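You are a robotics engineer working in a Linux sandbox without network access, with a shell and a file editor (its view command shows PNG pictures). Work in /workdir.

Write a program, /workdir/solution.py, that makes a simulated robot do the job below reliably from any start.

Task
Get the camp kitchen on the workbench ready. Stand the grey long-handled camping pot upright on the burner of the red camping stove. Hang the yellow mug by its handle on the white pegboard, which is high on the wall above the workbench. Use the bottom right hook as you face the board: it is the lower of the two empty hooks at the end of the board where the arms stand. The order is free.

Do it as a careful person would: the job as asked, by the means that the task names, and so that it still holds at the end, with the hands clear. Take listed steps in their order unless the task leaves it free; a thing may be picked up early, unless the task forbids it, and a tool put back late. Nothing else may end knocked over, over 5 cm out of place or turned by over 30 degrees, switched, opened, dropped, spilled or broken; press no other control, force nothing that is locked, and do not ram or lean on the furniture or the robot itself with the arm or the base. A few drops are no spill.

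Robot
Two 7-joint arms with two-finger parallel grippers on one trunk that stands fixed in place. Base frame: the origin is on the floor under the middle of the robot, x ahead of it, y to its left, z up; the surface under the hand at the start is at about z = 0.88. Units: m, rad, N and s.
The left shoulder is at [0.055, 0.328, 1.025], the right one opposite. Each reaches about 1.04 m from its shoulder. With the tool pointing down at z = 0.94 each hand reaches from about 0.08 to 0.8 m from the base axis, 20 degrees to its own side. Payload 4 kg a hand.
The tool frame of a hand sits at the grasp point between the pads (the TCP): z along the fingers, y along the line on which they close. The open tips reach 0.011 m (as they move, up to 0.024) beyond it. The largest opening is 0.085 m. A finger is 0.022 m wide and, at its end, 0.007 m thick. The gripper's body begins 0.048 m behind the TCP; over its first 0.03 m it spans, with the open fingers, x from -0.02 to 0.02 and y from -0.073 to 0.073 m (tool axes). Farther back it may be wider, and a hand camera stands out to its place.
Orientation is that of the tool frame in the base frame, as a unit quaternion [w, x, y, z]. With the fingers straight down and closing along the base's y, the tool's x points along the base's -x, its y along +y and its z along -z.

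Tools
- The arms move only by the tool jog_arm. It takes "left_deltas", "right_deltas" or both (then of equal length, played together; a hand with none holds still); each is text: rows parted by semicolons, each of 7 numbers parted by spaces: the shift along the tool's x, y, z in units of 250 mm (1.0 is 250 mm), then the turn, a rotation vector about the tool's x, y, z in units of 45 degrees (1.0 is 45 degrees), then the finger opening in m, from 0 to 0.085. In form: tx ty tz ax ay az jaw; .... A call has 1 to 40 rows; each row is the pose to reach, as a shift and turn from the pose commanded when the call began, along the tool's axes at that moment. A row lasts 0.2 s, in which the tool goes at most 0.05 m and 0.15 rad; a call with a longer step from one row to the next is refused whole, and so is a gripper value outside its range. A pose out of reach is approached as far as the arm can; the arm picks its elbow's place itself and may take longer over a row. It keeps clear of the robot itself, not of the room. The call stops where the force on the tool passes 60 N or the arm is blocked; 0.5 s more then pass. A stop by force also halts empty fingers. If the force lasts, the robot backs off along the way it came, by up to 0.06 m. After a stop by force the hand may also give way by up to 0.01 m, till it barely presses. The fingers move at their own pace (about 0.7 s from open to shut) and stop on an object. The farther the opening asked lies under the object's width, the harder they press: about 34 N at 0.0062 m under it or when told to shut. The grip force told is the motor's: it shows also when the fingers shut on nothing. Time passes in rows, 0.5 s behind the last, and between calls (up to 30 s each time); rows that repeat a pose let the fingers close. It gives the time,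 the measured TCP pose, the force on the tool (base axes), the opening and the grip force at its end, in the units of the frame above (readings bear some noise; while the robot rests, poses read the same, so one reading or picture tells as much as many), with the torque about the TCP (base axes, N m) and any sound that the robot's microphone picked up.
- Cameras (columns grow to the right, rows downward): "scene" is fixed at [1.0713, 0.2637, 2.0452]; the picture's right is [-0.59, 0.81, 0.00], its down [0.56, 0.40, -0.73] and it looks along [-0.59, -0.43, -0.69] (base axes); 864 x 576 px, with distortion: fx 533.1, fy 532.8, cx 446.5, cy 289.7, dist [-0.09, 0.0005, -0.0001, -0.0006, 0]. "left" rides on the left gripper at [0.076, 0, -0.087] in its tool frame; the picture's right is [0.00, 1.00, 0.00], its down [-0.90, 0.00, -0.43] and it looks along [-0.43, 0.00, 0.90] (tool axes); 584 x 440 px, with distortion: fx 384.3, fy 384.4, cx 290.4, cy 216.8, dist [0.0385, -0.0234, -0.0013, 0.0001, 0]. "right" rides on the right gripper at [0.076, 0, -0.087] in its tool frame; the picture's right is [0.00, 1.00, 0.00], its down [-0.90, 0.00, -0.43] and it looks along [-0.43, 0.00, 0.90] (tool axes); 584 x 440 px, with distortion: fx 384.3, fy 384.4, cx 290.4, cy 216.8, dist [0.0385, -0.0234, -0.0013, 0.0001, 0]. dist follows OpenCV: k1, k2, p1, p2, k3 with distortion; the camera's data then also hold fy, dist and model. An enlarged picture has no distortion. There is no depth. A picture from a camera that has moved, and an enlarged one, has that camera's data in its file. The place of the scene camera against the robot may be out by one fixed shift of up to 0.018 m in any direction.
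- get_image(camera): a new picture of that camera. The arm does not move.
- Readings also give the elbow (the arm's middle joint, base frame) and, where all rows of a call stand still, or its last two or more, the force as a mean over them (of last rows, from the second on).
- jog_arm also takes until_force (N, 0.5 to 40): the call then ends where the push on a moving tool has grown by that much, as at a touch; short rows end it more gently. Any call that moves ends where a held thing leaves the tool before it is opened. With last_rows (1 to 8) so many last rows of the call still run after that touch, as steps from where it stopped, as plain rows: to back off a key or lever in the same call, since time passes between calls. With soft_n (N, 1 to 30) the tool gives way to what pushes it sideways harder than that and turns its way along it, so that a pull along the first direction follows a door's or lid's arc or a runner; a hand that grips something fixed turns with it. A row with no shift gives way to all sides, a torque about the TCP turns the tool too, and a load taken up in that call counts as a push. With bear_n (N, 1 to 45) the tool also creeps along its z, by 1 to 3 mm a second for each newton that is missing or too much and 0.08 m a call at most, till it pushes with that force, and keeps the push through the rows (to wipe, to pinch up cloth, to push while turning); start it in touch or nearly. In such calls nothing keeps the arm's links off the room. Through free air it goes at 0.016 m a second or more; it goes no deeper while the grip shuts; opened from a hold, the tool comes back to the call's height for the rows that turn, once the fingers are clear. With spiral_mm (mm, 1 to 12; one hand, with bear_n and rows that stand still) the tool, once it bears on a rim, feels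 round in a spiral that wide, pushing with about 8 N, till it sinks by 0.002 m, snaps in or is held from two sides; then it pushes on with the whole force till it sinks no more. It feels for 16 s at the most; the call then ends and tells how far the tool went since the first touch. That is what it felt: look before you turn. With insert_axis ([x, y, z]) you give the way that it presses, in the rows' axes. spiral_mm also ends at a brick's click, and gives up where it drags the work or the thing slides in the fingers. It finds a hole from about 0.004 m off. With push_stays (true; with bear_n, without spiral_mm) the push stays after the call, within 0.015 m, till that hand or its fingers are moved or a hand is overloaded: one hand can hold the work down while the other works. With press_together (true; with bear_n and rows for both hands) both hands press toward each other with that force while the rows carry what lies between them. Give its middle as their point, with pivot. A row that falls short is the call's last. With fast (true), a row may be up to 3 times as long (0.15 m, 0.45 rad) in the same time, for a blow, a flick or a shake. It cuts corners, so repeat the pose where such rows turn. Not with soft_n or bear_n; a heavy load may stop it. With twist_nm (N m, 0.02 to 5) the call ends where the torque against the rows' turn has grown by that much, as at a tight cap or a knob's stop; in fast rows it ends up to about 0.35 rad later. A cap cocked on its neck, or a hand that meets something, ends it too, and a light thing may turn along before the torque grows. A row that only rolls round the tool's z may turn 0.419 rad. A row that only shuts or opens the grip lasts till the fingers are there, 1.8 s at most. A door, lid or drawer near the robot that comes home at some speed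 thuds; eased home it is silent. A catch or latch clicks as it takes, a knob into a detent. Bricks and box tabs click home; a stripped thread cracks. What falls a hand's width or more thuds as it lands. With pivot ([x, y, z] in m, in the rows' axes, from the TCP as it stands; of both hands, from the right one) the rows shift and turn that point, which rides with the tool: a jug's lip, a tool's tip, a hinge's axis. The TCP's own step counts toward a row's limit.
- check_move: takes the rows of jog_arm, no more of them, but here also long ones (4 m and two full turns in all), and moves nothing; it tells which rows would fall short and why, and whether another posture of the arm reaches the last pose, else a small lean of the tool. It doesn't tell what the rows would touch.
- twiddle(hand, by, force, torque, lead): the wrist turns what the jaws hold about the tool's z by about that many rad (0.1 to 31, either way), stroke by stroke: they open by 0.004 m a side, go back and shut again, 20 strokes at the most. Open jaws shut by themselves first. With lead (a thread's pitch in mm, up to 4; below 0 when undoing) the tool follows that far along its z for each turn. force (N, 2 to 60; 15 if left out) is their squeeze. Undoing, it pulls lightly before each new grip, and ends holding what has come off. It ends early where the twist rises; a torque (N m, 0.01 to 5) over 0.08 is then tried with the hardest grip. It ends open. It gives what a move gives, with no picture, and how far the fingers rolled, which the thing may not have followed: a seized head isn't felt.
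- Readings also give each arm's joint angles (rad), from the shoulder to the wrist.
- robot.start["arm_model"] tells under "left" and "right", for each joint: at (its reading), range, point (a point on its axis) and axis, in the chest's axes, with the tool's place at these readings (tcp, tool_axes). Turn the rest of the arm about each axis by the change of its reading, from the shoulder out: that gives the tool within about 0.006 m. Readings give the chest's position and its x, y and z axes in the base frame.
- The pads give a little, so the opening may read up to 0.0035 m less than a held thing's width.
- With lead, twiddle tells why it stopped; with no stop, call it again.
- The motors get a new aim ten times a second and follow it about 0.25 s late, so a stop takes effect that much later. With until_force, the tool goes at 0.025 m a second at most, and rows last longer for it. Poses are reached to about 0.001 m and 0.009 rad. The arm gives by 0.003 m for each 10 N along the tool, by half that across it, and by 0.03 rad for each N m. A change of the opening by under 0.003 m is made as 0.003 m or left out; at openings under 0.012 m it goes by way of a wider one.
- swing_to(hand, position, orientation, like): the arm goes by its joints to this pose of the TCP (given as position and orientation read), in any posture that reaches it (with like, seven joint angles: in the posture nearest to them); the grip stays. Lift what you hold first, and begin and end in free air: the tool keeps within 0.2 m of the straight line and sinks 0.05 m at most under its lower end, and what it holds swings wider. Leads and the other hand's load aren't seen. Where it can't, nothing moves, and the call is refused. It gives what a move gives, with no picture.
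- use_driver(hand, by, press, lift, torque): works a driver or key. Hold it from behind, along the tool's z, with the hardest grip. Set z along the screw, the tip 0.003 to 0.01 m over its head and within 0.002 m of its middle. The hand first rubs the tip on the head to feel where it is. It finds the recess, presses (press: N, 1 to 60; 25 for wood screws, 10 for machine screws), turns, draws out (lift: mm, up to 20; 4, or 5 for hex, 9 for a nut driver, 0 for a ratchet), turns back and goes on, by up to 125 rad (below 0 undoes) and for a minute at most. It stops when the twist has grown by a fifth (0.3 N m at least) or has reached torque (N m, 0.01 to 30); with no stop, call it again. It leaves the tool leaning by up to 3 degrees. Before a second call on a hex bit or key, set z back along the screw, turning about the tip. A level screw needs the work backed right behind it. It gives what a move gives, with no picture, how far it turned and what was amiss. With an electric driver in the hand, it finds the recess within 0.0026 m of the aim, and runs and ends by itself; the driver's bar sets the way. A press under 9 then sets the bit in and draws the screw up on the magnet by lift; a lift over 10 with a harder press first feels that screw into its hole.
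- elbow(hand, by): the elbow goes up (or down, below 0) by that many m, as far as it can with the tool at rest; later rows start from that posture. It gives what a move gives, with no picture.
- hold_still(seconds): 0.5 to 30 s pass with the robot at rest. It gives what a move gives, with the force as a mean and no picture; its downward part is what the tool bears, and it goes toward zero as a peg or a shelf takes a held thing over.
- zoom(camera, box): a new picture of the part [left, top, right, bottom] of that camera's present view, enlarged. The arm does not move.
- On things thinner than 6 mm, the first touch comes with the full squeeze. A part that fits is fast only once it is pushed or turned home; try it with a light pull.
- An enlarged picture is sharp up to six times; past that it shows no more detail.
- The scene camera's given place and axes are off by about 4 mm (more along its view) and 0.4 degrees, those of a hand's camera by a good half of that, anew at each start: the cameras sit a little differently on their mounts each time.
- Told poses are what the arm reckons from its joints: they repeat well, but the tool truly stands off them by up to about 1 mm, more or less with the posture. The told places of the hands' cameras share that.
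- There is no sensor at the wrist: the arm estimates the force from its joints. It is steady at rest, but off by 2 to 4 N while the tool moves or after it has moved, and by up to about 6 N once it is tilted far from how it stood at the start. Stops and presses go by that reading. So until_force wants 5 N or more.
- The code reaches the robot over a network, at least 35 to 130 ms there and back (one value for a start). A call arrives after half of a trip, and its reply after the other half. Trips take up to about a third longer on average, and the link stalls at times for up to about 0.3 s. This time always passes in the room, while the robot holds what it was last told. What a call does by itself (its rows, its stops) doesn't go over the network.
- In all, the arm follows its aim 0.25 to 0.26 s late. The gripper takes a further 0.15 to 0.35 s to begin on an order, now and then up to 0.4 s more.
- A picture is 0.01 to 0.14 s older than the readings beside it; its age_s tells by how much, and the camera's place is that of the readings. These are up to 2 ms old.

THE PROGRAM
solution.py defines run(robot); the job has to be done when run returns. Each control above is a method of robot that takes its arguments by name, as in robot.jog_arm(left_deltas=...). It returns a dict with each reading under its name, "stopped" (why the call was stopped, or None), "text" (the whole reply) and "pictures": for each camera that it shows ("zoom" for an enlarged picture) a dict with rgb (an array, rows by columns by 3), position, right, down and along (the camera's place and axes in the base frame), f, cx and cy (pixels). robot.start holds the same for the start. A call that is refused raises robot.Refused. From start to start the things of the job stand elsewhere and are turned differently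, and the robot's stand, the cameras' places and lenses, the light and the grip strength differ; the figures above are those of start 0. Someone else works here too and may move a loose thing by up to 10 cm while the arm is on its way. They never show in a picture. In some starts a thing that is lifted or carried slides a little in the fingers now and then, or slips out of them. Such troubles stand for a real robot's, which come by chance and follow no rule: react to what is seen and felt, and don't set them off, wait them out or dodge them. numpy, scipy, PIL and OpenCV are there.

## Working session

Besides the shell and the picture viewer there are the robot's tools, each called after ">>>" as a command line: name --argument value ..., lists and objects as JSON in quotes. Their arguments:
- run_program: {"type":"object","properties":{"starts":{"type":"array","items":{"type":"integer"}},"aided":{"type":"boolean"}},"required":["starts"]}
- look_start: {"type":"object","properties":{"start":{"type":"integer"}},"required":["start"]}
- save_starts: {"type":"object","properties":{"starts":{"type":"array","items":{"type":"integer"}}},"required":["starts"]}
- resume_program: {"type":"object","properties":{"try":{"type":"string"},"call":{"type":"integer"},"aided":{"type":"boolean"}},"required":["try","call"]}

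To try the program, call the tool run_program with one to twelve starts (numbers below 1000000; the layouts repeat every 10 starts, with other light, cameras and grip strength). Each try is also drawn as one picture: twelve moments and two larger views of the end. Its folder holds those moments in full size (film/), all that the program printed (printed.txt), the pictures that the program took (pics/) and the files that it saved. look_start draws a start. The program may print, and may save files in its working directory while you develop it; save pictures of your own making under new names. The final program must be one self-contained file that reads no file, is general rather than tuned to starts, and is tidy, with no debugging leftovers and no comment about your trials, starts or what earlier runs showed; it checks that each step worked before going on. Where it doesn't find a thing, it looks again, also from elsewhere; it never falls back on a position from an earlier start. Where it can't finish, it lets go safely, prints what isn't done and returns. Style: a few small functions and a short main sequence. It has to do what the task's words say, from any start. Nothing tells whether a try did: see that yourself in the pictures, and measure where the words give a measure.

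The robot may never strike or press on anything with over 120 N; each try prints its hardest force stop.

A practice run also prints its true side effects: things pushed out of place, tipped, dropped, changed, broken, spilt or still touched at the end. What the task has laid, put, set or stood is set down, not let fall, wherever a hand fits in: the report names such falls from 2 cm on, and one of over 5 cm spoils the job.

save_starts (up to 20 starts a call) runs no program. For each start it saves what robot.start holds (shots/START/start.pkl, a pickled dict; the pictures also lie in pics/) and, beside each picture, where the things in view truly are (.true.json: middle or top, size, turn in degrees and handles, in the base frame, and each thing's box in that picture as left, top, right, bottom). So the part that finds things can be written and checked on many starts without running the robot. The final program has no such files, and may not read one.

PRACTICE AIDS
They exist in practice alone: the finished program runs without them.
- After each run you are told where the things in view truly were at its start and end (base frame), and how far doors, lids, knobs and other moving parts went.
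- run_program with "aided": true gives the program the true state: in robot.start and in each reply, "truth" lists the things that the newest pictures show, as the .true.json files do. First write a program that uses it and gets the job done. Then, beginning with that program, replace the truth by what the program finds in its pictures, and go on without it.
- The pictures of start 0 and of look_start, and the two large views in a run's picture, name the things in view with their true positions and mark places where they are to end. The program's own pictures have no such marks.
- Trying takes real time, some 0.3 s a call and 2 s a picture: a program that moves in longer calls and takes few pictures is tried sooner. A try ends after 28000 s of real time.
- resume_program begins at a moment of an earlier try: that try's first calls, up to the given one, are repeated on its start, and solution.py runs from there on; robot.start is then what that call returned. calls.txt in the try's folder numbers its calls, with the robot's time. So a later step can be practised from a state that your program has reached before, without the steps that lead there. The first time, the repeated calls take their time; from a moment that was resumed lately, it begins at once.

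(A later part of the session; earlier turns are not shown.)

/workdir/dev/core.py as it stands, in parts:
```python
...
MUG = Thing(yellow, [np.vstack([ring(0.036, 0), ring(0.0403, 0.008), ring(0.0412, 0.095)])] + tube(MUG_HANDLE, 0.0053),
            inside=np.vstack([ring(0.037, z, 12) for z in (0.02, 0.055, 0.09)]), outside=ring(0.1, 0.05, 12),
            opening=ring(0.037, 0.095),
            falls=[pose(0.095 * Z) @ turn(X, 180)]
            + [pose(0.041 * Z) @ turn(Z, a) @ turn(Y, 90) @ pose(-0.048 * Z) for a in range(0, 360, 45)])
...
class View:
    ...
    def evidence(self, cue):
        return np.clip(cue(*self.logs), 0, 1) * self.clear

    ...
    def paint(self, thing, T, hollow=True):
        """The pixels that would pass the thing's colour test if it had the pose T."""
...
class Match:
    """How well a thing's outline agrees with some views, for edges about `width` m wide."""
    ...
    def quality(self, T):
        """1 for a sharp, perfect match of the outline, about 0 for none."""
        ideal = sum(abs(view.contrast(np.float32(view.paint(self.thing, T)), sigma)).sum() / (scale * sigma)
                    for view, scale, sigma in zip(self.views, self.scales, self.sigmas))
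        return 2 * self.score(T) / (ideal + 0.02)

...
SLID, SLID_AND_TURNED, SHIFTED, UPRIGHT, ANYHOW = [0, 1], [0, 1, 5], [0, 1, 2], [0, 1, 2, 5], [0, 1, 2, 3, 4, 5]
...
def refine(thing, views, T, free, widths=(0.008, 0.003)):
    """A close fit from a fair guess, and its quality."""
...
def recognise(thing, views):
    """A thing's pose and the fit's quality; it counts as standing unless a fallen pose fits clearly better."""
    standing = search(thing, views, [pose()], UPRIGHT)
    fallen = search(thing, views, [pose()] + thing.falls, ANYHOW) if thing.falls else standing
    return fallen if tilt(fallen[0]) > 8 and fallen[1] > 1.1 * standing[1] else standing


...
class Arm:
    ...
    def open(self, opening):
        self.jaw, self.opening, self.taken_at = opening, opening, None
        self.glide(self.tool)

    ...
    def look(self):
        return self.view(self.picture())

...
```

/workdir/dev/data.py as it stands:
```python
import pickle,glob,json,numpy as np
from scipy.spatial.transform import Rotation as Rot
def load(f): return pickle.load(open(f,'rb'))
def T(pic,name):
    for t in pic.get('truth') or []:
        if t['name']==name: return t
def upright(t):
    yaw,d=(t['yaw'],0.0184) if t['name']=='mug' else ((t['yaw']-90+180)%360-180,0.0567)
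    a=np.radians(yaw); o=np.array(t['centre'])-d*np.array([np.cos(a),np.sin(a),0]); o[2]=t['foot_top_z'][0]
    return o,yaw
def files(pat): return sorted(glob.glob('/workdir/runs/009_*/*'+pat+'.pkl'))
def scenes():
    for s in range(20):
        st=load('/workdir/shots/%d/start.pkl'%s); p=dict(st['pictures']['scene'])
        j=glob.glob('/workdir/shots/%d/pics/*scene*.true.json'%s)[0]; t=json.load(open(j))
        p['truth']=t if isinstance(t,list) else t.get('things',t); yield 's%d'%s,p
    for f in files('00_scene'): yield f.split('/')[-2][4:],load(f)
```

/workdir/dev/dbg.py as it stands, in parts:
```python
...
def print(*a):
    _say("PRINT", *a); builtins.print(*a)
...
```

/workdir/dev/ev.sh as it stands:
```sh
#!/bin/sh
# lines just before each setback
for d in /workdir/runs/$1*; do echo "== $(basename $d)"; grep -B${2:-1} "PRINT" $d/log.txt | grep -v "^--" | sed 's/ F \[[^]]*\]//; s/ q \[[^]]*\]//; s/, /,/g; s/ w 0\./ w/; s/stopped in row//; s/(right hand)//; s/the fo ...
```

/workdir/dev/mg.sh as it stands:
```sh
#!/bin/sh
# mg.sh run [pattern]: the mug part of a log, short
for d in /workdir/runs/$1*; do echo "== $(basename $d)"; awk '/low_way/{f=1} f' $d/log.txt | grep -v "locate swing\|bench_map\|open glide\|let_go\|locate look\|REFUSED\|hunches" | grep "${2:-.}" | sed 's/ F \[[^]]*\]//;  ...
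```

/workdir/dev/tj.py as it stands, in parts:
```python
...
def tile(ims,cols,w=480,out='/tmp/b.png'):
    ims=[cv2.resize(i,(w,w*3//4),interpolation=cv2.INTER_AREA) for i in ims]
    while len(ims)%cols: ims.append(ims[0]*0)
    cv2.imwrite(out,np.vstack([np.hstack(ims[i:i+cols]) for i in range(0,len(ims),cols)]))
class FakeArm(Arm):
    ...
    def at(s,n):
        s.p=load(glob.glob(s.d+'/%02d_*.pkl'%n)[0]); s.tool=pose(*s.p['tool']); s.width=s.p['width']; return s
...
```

>>> run_program --starts '[33,22,25]' --aided true

```text
start 33: the program ran to its end; ended at 524 s after 229 calls; force stops 0; side effects: none; picture: runs/022_start33/film.png
truly, at the start (base frame, m): camping pot middle [0.474, -0.12, 0.923], turned 110.0 degrees; butane table stove trivet top [0.565, -0.41, 0.983], turned 180.0 degrees; mug middle [0.83, -0.139, 0.936], turned -90.0 degrees; bottom right pegboard hook top [0.682, -0.571, 1.553], turned 180.0 degrees; butane table stove knob middle [0.405, -0.271, 0.918], turned to 0.0 degrees (shut 0.0, open 180.0); butane canister middle [0.403, -0.41, 0.922], turned 180.0 degrees; butane table stove canister lock middle [0.383, -0.472, 0.936], slid to 0.0 (shut 0.0, open 0.016); felt pads drawer middle [0.331, -0.562, 1.278], slid to 0.0 (shut 0.0, open 0.105); chalk drawer middle [0.434, -0.562, 1.278], slid to 0.0 (shut 0.0, open 0.105); butane table stove middle [0.52, -0.41, 0.931], turned 180.0 degrees; shims drawer middle [0.228, -0.562, 1.278], slid to 0.0 (shut 0.0, open 0.105); rivets drawer middle [0.331, -0.562, 1.346], slid to 0.0 (shut 0.0, open 0.105); eyelets drawer middle [0.434, -0.562, 1.346], slid to 0.0 (shut 0.0, open 0.105); cotters drawer middle [0.228, -0.562, 1.346], slid to 0.0 (shut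 0.0, open 0.105); empty seltzer can middle [0.63, -0.16, 0.941], turned -20.0 degrees; wire nuts drawer middle [0.331, -0.562, 1.414], slid to 0.0 (shut 0.0, open 0.105)
truly, at the end (base frame, m): camping pot middle [0.506, -0.397, 1.026], turned -100.0 degrees; butane table stove trivet top [0.565, -0.41, 0.983], turned 180.0 degrees; mug middle [0.686, -0.565, 1.509], turned -170.0 degrees; bottom right pegboard hook top [0.682, -0.571, 1.553], turned 180.0 degrees; can crusher lever middle [0.781, -0.329, 1.231], turned to 88.0 degrees (shut 0.0, open 88.0); chalk drawer middle [0.434, -0.562, 1.278], slid to 0.0 (shut 0.0, open 0.105); eyelets drawer middle [0.434, -0.562, 1.346], slid to 0.0 (shut 0.0, open 0.105); fuses drawer middle [0.434, -0.562, 1.414], slid to 0.0 (shut 0.0, open 0.105); felt pads drawer middle [0.331, -0.562, 1.278], slid to 0.0 (shut 0.0, open 0.105); can crusher ram middle [0.8, -0.25, 1.108], slid to 0.115 (shut 0.0, open 0.115); rivets drawer middle [0.331, -0.562, 1.346], slid to 0.0 (shut 0.0, open 0.105); screws drawer middle [0.434, -0.562, 1.482], slid to 0.0 (shut 0.0, open 0.105); wire nuts drawer middle [0.331, -0.562, 1.414], slid to 0.0 (shut 0.0, open 0.105); butane table stove middle [0.52, -0.41, 0.931], turned 180.0 degrees; braces drawer middle [0.434, -0.562, 1.55], slid to 0.0 (shut 0.0, open 0.105); anchors drawer middle [0.331, -0.562, 1.482], slid to 0.0 (shut 0.0, open 0.105)
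truly, parts that move: butane table stove knob turns from 0 (shut) to 180 (open) degrees: 0 at the start, 0 to 0 on the way, 0 at the end; butane table stove canister lock slides from 0 (shut) to 16 (open) mm: 0 at the start, 0 to 0 on the way, 0 at the end; felt pads drawer slides from 0 (shut) to 105 (open) mm: 0 at the start, 0 to 0 on the way, 0 at the end; chalk drawer slides from 0 (shut) to 105 (open) mm: 0 at the start, 0 to 0 on the way, 0 at the end; shims drawer slides from 0 (shut) to 105 (open) mm: 0 at the start, 0 to 0 on the way, 0 at the end; rivets drawer slides from 0 (shut) to 105 (open) mm: 0 at the start, 0 to 0 on the way, 0 at the end; eyelets drawer slides from 0 (shut) to 105 (open) mm: 0 at the start, 0 to 0 on the way, 0 at the end; cotters drawer slides from 0 (shut) to 105 (open) mm: 0 at the start, 0 to 0 on the way, 0 at the end
Setback, standing the pot on the burner: it slipped out of the fingers
Setback, standing the pot on the burner: it slipped out of the fingers
Setback, hanging the mug: it is not where it was
Setback, hanging the mug: it slipped out of the fingers

start 22: the program ran to its end; ended at 857 s after 337 calls; force stops 0; side effects: none; picture: runs/022_start22/film.png
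truly, at the start (base frame, m): camping pot middle [0.424, -0.17, 0.923], turned 110.0 degrees; butane table stove trivet top [0.515, -0.46, 0.983], turned 180.0 degrees; mug middle [0.78, -0.189, 0.936], turned -90.0 degrees; bottom right pegboard hook top [0.632, -0.621, 1.553], turned 180.0 degrees; butane table stove knob middle [0.355, -0.321, 0.918], turned to 0.0 degrees (shut 0.0, open 180.0); butane canister middle [0.353, -0.46, 0.922], turned 180.0 degrees; butane table stove canister lock middle [0.333, -0.522, 0.936], slid to 0.0 (shut 0.0, open 0.016); butane table stove middle [0.47, -0.46, 0.931], turned 180.0 degrees; empty seltzer can middle [0.58, -0.21, 0.941], turned -20.0 degrees; chalk drawer middle [0.384, -0.612, 1.278], slid to 0.0 (shut 0.0, open 0.105); felt pads drawer middle [0.281, -0.612, 1.278], slid to 0.0 (shut 0.0, open 0.105); empty seltzer can middle [0.58, -0.13, 0.941], turned -90.0 degrees; eyelets drawer middle [0.384, -0.612, 1.346], slid to 0.0 (shut 0.0, open 0.105); rivets drawer middle [0.281, -0.612, 1.346], slid to 0.0 (shut 0.0, open 0.105); shims drawer middle [0.178, -0.612, 1.278], slid to 0.0 (shut 0.0, open 0.105); can crusher lever middle [0.731, -0.379, 1.231], turned to 88.0 degrees (shut 0.0, open 88.0)
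truly, at the end (base frame, m): camping pot middle [0.474, -0.434, 1.026], turned -113.0 degrees; butane table stove trivet top [0.515, -0.46, 0.983], turned -180.0 degrees; mug middle [0.412, -0.277, 0.91], turned -32.0 degrees; bottom right pegboard hook top [0.632, -0.621, 1.553], turned 180.0 degrees; chalk drawer middle [0.384, -0.612, 1.278], slid to 0.0 (shut 0.0, open 0.105); eyelets drawer middle [0.384, -0.612, 1.346], slid to 0.0 (shut 0.0, open 0.105); felt pads drawer middle [0.281, -0.612, 1.278], slid to 0.0 (shut 0.0, open 0.105); rivets drawer middle [0.281, -0.612, 1.346], slid to 0.0 (shut 0.0, open 0.105); fuses drawer middle [0.384, -0.612, 1.414], slid to 0.0 (shut 0.0, open 0.105); butane canister middle [0.353, -0.46, 0.922], turned -180.0 degrees; butane table stove canister lock middle [0.333, -0.522, 0.936], slid to 0.0 (shut 0.0, open 0.016); butane table stove middle [0.47, -0.46, 0.931], turned -180.0 degrees; wire nuts drawer middle [0.281, -0.612, 1.414], slid to 0.0 (shut 0.0, open 0.105); can crusher lever middle [0.731, -0.379, 1.231], turned to 88.0 degrees (shut 0.0, open 88.0); shims drawer middle [0.178, -0.612, 1.278], slid to 0.0 (shut 0.0, open 0.105); cotters drawer middle [0.178, -0.612, 1.346], slid to 0.0 (shut 0.0, open 0.105)
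truly, parts that move: butane table stove knob turns from 0 (shut) to 180 (open) degrees: 0 at the start, 0 to 0.3 on the way, 0.3 at the end; butane table stove canister lock slides from 0 (shut) to 16 (open) mm: 0 at the start, 0 to 0 on the way, 0 at the end; chalk drawer slides from 0 (shut) to 105 (open) mm: 0 at the start, 0 to 0 on the way, 0 at the end; felt pads drawer slides from 0 (shut) to 105 (open) mm: 0 at the start, 0 to 0 on the way, 0 at the end; eyelets drawer slides from 0 (shut) to 105 (open) mm: 0 at the start, 0 to 0 on the way, 0 at the end; rivets drawer slides from 0 (shut) to 105 (open) mm: 0 at the start, 0 to 0 on the way, 0 at the end; shims drawer slides from 0 (shut) to 105 (open) mm: 0 at the start, 0 to 0 on the way, 0 at the end; can crusher lever turns from 0 (shut) to 88 (open) degrees: 88 at the start, 88 to 88 on the way, 88 at the end
Setback, standing the pot on the burner: it slipped out of the fingers
Setback, hanging the mug: it slipped out of the fingers
Setback, hanging the mug: it is not where it was
Setback, hanging the mug: it is not where it was
Setback, hanging the mug: it is not where it was
Setback, hanging the mug: it is not where it was
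Setback, hanging the mug: it is not where it was
Setback, hanging the mug: something is in the hand's way
Setback, hanging the mug: it is not where it was
Setback, hanging the mug: it is not where it was
Setback, hanging the mug: something is in the hand's way
Setback, hanging the mug: it is not where it was
Setback, hanging the mug: it is not where it was
Setback, hanging the mug: something is in the hand's way
Setback, hanging the mug: it is not where it was
NOT DONE, hanging the mug: too many tries went wrong

start 25: the program ran to its end; ended at 404 s after 161 calls; force stops 0; side effects: none; picture: runs/022_start25/film.png
truly, at the start (base frame, m): camping pot middle [0.474, -0.22, 0.923], turned 110.0 degrees; butane table stove trivet top [0.565, -0.51, 0.983], turned 180.0 degrees; mug middle [0.83, -0.239, 0.936], turned -90.0 degrees; bottom right pegboard hook top [0.682, -0.671, 1.553], turned 180.0 degrees; butane table stove knob middle [0.405, -0.371, 0.918], turned to 0.0 degrees (shut 0.0, open 180.0); butane canister middle [0.403, -0.51, 0.922], turned 180.0 degrees; butane table stove canister lock middle [0.383, -0.572, 0.936], slid to 0.0 (shut 0.0, open 0.016); butane table stove middle [0.52, -0.51, 0.931], turned 180.0 degrees; empty seltzer can middle [0.63, -0.26, 0.941], turned -20.0 degrees; empty seltzer can middle [0.63, -0.18, 0.941], turned -90.0 degrees; felt pads drawer middle [0.331, -0.662, 1.278], slid to 0.0 (shut 0.0, open 0.105); chalk drawer middle [0.434, -0.662, 1.278], slid to 0.0 (shut 0.0, open 0.105); shims drawer middle [0.228, -0.662, 1.278], slid to 0.0 (shut 0.0, open 0.105); rivets drawer middle [0.331, -0.662, 1.346], slid to 0.0 (shut 0.0, open 0.105); eyelets drawer middle [0.434, -0.662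, 1.346], slid to 0.0 (shut 0.0, open 0.105); cotters drawer middle [0.228, -0.662, 1.346], slid to 0.0 (shut 0.0, open 0.105)
truly, at the end (base frame, m): camping pot middle [0.543, -0.457, 1.026], turned -160.0 degrees; butane table stove trivet top [0.565, -0.51, 0.983], turned 180.0 degrees; mug middle [0.685, -0.668, 1.509], turned -173.0 degrees; bottom right pegboard hook top [0.682, -0.671, 1.553], turned 180.0 degrees; can crusher lever middle [0.781, -0.429, 1.231], turned to 88.0 degrees (shut 0.0, open 88.0); can crusher ram middle [0.8, -0.35, 1.108], slid to 0.115 (shut 0.0, open 0.115); empty seltzer can middle [0.63, -0.26, 0.941], turned -20.0 degrees; empty seltzer can middle [0.63, -0.18, 0.941], turned -90.0 degrees; butane table stove middle [0.52, -0.51, 0.931], turned 180.0 degrees; chalk drawer middle [0.434, -0.662, 1.278], slid to 0.0 (shut 0.0, open 0.105); eyelets drawer middle [0.434, -0.662, 1.346], slid to 0.0 (shut 0.0, open 0.105); butane canister middle [0.403, -0.51, 0.922], turned 180.0 degrees; felt pads drawer middle [0.331, -0.662, 1.278], slid to 0.0 (shut 0.0, open 0.105); butane table stove canister lock middle [0.383, -0.572, 0.936], slid to 0.0 (shut 0.0, open 0.016); fuses drawer middle [0.434, -0.662, 1.414], slid to 0.0 (shut 0.0, open 0.105); rivets drawer middle [0.331, -0.662, 1.346], slid to 0.0 (shut 0.0, open 0.105)
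truly, parts that move: butane table stove knob turns from 0 (shut) to 180 (open) degrees: 0 at the start, 0 to 0 on the way, 0 at the end; butane table stove canister lock slides from 0 (shut) to 16 (open) mm: 0 at the start, 0 to 0 on the way, 0 at the end; felt pads drawer slides from 0 (shut) to 105 (open) mm: 0 at the start, 0 to 0 on the way, 0 at the end; chalk drawer slides from 0 (shut) to 105 (open) mm: 0 at the start, 0 to 0 on the way, 0 at the end; shims drawer slides from 0 (shut) to 105 (open) mm: 0 at the start, 0 to 0 on the way, 0 at the end; rivets drawer slides from 0 (shut) to 105 (open) mm: 0 at the start, 0 to 0 on the way, 0 at the end; eyelets drawer slides from 0 (shut) to 105 (open) mm: 0 at the start, 0 to 0 on the way, 0 at the end; cotters drawer slides from 0 (shut) to 105 (open) mm: 0 at the start, 0 to 0 on the way, 0 at the end
```

```bash
cd /workdir/runs; W=150 sh ../dev/mg.sh 022_start25 "plan\|carry\|PRINT\|shut\|set_down\|hang_mug" 30;  W=150 sh ../dev/mg.sh 022_start33 "plan\|carry\|PRINT\|shut\|hang_mug" 30; W=150 sh ../dev/mg.sh 022_start22 "plan\|carry\|PRINT\|shut\|hang_mug\|recog\|in take" 50; grep "shut glide\|plan in stand\|stand_pot glide" 022_start25/log.txt | head -3 | cut -c1-200
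```

```text
== 022_start25
plan in carry_low -> (-.038 .004 .088 y-105 t155) (.461 -.241 .880 y-120 t0)
#81 t203 shut glide (.834 -.180 .980 y166 t155) w0075 e-.16 mug[.829,-.235,.936] y-92.0 t0 
#83 t224 carry_low glide (.497 -.247 1.0041 y73 t155) w0075 e-.03 mug[.444,-.24,.959] y176.0 t1 
#84 t227 carry_low glide (.483 -.209 1.0037 y135 t155) w0075 e-.08 mug[.451,-.253,.959] y-123.0 t1 
#85 t228 set_down glide (.484 -.210 1.0042 y135 t155) w0075 e-.08 mug[.452,-.254,.96] y-123.0 t1 
#86 t231 set_down glide (.484 -.210 .972 y135 t155) w0075 e-.07 mug[.452,-.254,.928] y-123.0 t1 STOP  13 : touch
plan in carry_low -> (.000 .000 .075 y10 t160) (.441 -.241 .880 y-30 t0)
#103 t272 shut glide (.462 -.239 .954 y-113 t160) w0813 e-.05 mug[.452,-.254,.928] y-122.0 t0 
#105 t278 carry_low glide (.440 -.241 .990 y-20 t161) w0813 e-.23 mug[.456,-.25,.964] y-29.0 t1 
#106 t279 set_down glide (.441 -.241 .990 y-20 t160) w0813 e-.23 mug[.458,-.251,.964] y-29.0 t1 
#107 t282 set_down glide (.441 -.240 .954 y-20 t160) w0813 e-.21 mug[.458,-.249,.928] y-29.0 t0 STOP  14 : touch
#124 t322 shut glide (.441 -.240 .954 y102 t120) w0796 e.03 mug[.458,-.25,.928] y-29.0 t0 
#126 t325 hang_mug glide (.441 -.241 1.1201 y102 t120) w0796 e-.03 mug[.458,-.25,1.094] y-29.0 t0 
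#127 t328 hang_mug swing (.495 -.285 1.2596 y43 t104) w0796 e-.06 mug[.526,-.294,1.252] y-39.0 t45 
#128 t331 hang_mug swing (.550 -.329 1.3998 y30 t82) w0796 e-.06 mug[.577,-.339,1.415] y-9.0 t90 
#139 t350 hang_mug glide (.644 -.645 1.4737 y23 t55) w0853 e-.21 mug[.685,-.668,1.509] y-173.0 t92 
#140 t351 hang_mug glide (.606 -.591 1.4278 y23 t55) w0853 e-.15 mug[.685,-.668,1.509] y-173.0 t92 
hangs in hang_mug -> True
#142 t356 hang_mug swing (.573 -.445 1.4041 y26 t64) w0853 e-.07 mug[.685,-.668,1.509] y-173.0 t92 
#143 t358 hang_mug swing (.539 -.299 1.3801 y29 t73) w0853 e-.06 mug[.685,-.668,1.509] y-173.0 t92 
== 022_start33
plan in carry_low -> (-.038 -.006 .088 y-90 t150) (.439 -.140 .880 y-120 t0)
  !! it is not where it was
plan in carry_low -> (-.038 -.005 .088 y-90 t155) (.439 -.140 .880 y-120 t0)
#141 t305 shut glide (.797 -.093 .976 y180 t155) w0084 e-.12 mug[.799,-.15,.936] y-95.0 t0 
#143 t324 carry_low glide (.482 -.123 1.0031 y106 t155) w0068 e-.02 mug[.434,-.152,.949] y-166.0 t10 
#144 t326 carry_low glide (.453 -.104 1.0036 y150 t155) w0065 e-.10 mug[.44,-.161,.947] y-124.0 t12 
plan in carry_low -> (.000 .000 .075 y180 t160) (.459 -.140 .880 y-30 t0)
#164 t376 shut glide (.462 -.145 .955 y69 t160) w0794 e-.06 mug[.456,-.163,.928] y-11.0 t0 
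#166 t382 carry_low glide (.459 -.141 .989 y151 t160) w0794 e-.18 mug[.473,-.149,.946] y-29.0 t0 
#186 t430 shut glide (.457 -.137 .955 y100 t120) w0794 e.04 mug[.474,-.148,.928] y-29.0 t0 
#188 t433 hang_mug glide (.458 -.138 1.1126 y101 t120) w0498 e.00 mug[.47,-.148,.928] y-29.0 t0 STOP  4 : left
  !! it slipped out of the fingers
#205 t477 shut glide (.453 -.139 .954 y101 t120) w0794 e.04 mug[.47,-.148,.928] y-29.0 t0 
#207 t480 hang_mug glide (.454 -.140 1.1195 y101 t120) w0794 e-.00 mug[.471,-.149,1.092] y-29.0 t0 
#208 t482 hang_mug swing (.502 -.235 1.2600 y42 t104) w0794 e-.05 mug[.533,-.245,1.252] y-39.0 t45 
#209 t485 hang_mug swing (.550 -.330 1.4001 y30 t81) w0794 e-.06 mug[.578,-.34,1.416] y-89.0 t90 
#219 t502 hang_mug glide (.642 -.543 1.4736 y24 t56) w0851 e-.13 mug[.686,-.565,1.509] y-17.0 t92 
#220 t504 hang_mug glide (.601 -.491 1.4286 y25 t56) w0851 e-.08 mug[.686,-.565,1.509] y-17.0 t92 
hangs in hang_mug -> True
#222 t509 hang_mug swing (.540 -.299 1.3800 y28 t73) w0851 e-.07 mug[.686,-.565,1.509] y-17.0 t92 
== 022_start22
plan in carry_low -> (-.037 .005 .089 y-105 t160) (.390 -.191 .880 y-120 t0)
refine in take -> (.779 -.169 .888 y-89 t0) .53
refine in take -> (.779 -.169 .888 y-89 t0) .53
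refine in take -> (.779 -.170 .888 y-89 t0) .44
#93 t224 shut glide (.784 -.132 .977 y167 t160) w0073 e-.13 mug[.779,-.187,.936] y-91.0 t0 
#95 t245 carry_low glide (.442 -.194 1.0059 y76 t160) w0068 e-.02 mug[.388,-.19,.964] y179.0 t2 
#96 t248 carry_low glide (.414 -.161 1.0039 y135 t160) w0068 e-.09 mug[.382,-.205,.961] y-123.0 t2 
recognise in locate -> (.394 -.192 .880 y-122 t0) .62
recognise in locate -> (.394 -.191 .880 y-122 t0) .63
plan in carry_low -> (.000 .000 .075 y150 t160) (.410 -.191 .880 y-30 t0)
refine in take -> (.395 -.191 .880 y-122 t0) .56
refine in take -> (.395 -.191 .880 y-122 t0) .58
refine in take -> (.394 -.191 .880 y-122 t0) .61
#115 t297 shut glide (.394 -.192 .955 y28 t160) w0803 e-.12 mug[.385,-.208,.928] y-121.0 t0 
#117 t303 carry_low glide (.409 -.190 .989 y120 t160) w0803 e-.21 mug[.426,-.2,.961] y-29.0 t0 
recognise in locate -> (.411 -.192 .881 y-29 t0) .64
recognise in locate -> (.411 -.192 .880 y-29 t0) .66
refine in take -> (.413 -.193 .880 y-29 t0) .49
refine in take -> (.413 -.194 .880 y-29 t0) .50
refine in take -> (.412 -.193 .880 y-29 t0) .46
#136 t352 shut glide (.412 -.191 .956 y101 t120) w0796 e.03 mug[.429,-.2,.928] y-29.0 t0 
#138 t355 hang_mug glide (.412 -.192 1.1206 y101 t120) w0 e-.02 mug[.412,-.277,.911] y-32.0 t89 STOP  4 : left
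  !! it slipped out of the fingers
recognise in locate -> (.423 -.230 .918 y-33 t89) .71
recognise in locate -> (.423 -.230 .919 y-33 t89) .68
plan in carry_low -> (.000 .000 .065 y-40 t105) (.410 -.191 .880 y-30 t0)
refine in take -> (.423 -.227 .919 y-33 t89) .30
refine in take -> (.423 -.227 .919 y-33 t89) .25
refine in take -> (.424 -.227 .919 y-33 t89) .17
  !! it is not where it was
recognise in locate -> (.424 -.230 .921 y-33 t90) .68
recognise in locate -> (.424 -.230 .920 y-33 t90) .66
plan in carry_low -> (.000 .000 .065 y-40 t105) (.410 -.191 .880 y-30 t0)
refine in take -> (.424 -.228 .920 y-33 t90) .25
refine in take -> (.424 -.228 .920 y-33 t90) .21
  !! it is not where it was
recognise in locate -> (.424 -.230 .920 y-33 t90) .67
recognise in locate -> (.423 -.230 .919 y-33 t90) .66
plan in carry_low -> (.000 .000 .065 y-40 t105) (.410 -.191 .880 y-30 t0)
refine in take -> (.424 -.227 .919 y-33 t90) .29
refine in take -> (.424 -.228 .919 y-33 t90) .23
refine in take -> (.425 -.226 .919 y-33 t90) .17
  !! it is not where it was
recognise in locate -> (.424 -.230 .920 y-32 t90) .67
recognise in locate -> (.423 -.230 .919 y-32 t90) .66
plan in carry_low -> (.000 .000 .065 y-40 t105) (.410 -.191 .880 y-30 t0)
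refine in take -> (.424 -.227 .919 y-32 t90) .27
refine in take -> (.423 -.228 .919 y-32 t90) .21
refine in take -> (.428 -.222 .919 y-32 t90) .13
  !! it is not where it was
plan in stand_pot -> (0.0554 0.0403 0.0570 y-54 t180) (0.5658 -0.5127 0.9827 y110 t0)
   #33 t82 shut glide (0.4587 -0.1853 0.9389 y-34 t179) w 0.0027 q [-2.0, -0.8, -1.7, 1.7, -0.8, 1.4, -0.2] e-0.06 F [-4.6, 0.0, 1.7] pot[0.476, -0.218, 0.924] y110.0 t1 mug[0.83, -0.239, 0.936] y-90.
   #35 t90 stand_pot glide (0.5086 -0.4746 1.0759 y56 t180) w 0.0027 q [-2.9, -0.5, -2.1, 1.3, -0.5, 1.6, 1.7] e-0.27 F [-1.9, 1.5, -4.6] pot[0.542, -0.457, 1.06] y-160.0 t3 mug[0.83, -0.239, 0.936] y
```

```bash
cd /workdir/dev; cat > t21.py <<'EOF'
exec(open('/workdir/dev/tj.py').read())
d='/workdir/runs/'+sys.argv[1]; a=FakeArm(d); ns=[int(x) for x in sys.argv[2:]]
views=[a.at(n).look() for n in ns[:2]]
M,q=recognise(MUG,views); print(M[:3,3],q)
ims=[];ev=[]
for n in ns[1:]:
    v=a.at(n).look(); im=cv2.undistort(a.p['rgb'],v.K,np.array(a.p['dist']))[...,::-1].copy()
    cs,_=cv2.findContours(v.paint(MUG,M),cv2.RETR_LIST,cv2.CHAIN_APPROX_NONE); cv2.drawContours(im,cs,-1,(255,0,255),1)
    e=cv2.cvtColor(np.uint8(v.evidence(yellow)*200+55*v.clear),cv2.COLOR_GRAY2BGR); cv2.drawContours(e,cs,-1,(255,0,255),1)
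    ims.append(im); ev.append(e); print(n,refine(MUG,[v],M,SLID)[1],[Match(MUG,[v],M[:3,3],w).quality(M) for w in (.003,.008,.02)])
tile(ims+ev,len(ims),400)
EOF
grep -A22 "slipped" ../runs/022_start22/log.txt | grep pic | tail -5 | cut -c1-40; grep -n "pic" ../runs/022_start22/log.txt | sed -n 46,56p | cut -c1-40
```

```text
   #144 pic 46 locate look pot[0.473, -0
   #146 pic 47 locate look pot[0.473, -0
   #150 pic 48 take look pot[0.471, -0.4
   #152 pic 49 take look pot[0.471, -0.4
   #154 pic 50 take look pot[0.471, -0.4
191:   #144 pic 46 locate look pot[0.473
194:   #146 pic 47 locate look pot[0.473
201:   #150 pic 48 take look pot[0.471, 
204:   #152 pic 49 take look pot[0.471, 
207:   #154 pic 50 take look pot[0.471, 
215:   #160 pic 51 locate look pot[0.471
218:   #162 pic 52 locate look pot[0.471
225:   #166 pic 53 take look pot[0.47, -
228:   #168 pic 54 take look pot[0.47, -
236:   #174 pic 55 locate look pot[0.47,
239:   #176 pic 56 locate look pot[0.47,
```

```bash
cd /workdir/dev; python3 t21.py 022_start22 46 47 48 49 50; sh ev.sh 022_start22 3 200 | grep -B3 "hand's way" | head -12
```

```text
[ 0.42 -0.23  0.92] 0.6771903151273738
47 0.6252647248259374 [np.float64(0.6251078946171608), np.float64(0.7400481945357772), np.float64(0.7410902498084592)]
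48 0.2906619832146921 [np.float64(0.23557029199274357), np.float64(0.36354640610306344), np.float64(0.3665869642862686)]
49 0.25235326984695955 [np.float64(0.1896654325138649), np.float64(0.2828162446403086), np.float64(0.2753790071453809)]
50 0.175624788772106 [np.float64(0.09172745596513456), np.float64(0.1626825968452535), np.float64(0.19231660036702375)]
#229 t574 take glide (0.3670 -0.3207 0.9668 y58 t165) w0853 e-0.15 pot[0.468,-0.431,1.026] y-116.0 t4 mug[0.412,-0.277,0.91] y-32.0 t89 STOP  3 : touch
#230 pic 73 take look pot[0.468,-0.431,1.026] y-116.0 t4 mug[0.412,-0.277,0.91] y-32.0 t89
refine in take -> (0.4254 -0.2293 0.9204 y-32 t90) 0.72
  !! something is in the hand's way
--
#271 t686 take glide (0.3667 -0.3216 0.9680 y58 t165) w0853 e-0.15 mug[0.412,-0.277,0.91] y-32.0 t89 STOP  3 : touch
#272 pic 85 take look mug[0.412,-0.277,0.91] y-32.0 t89
refine in take -> (0.4253 -0.2291 0.9203 y-32 t90) 0.69
  !! something is in the hand's way
--
#313 t802 take glide (0.3671 -0.3219 0.9674 y57 t165) w0853 e-0.15 mug[0.412,-0.277,0.91] y-32.0 t89 STOP  3 : touch
#314 pic 97 take look mug[0.412,-0.277,0.91] y-32.0 t89
```

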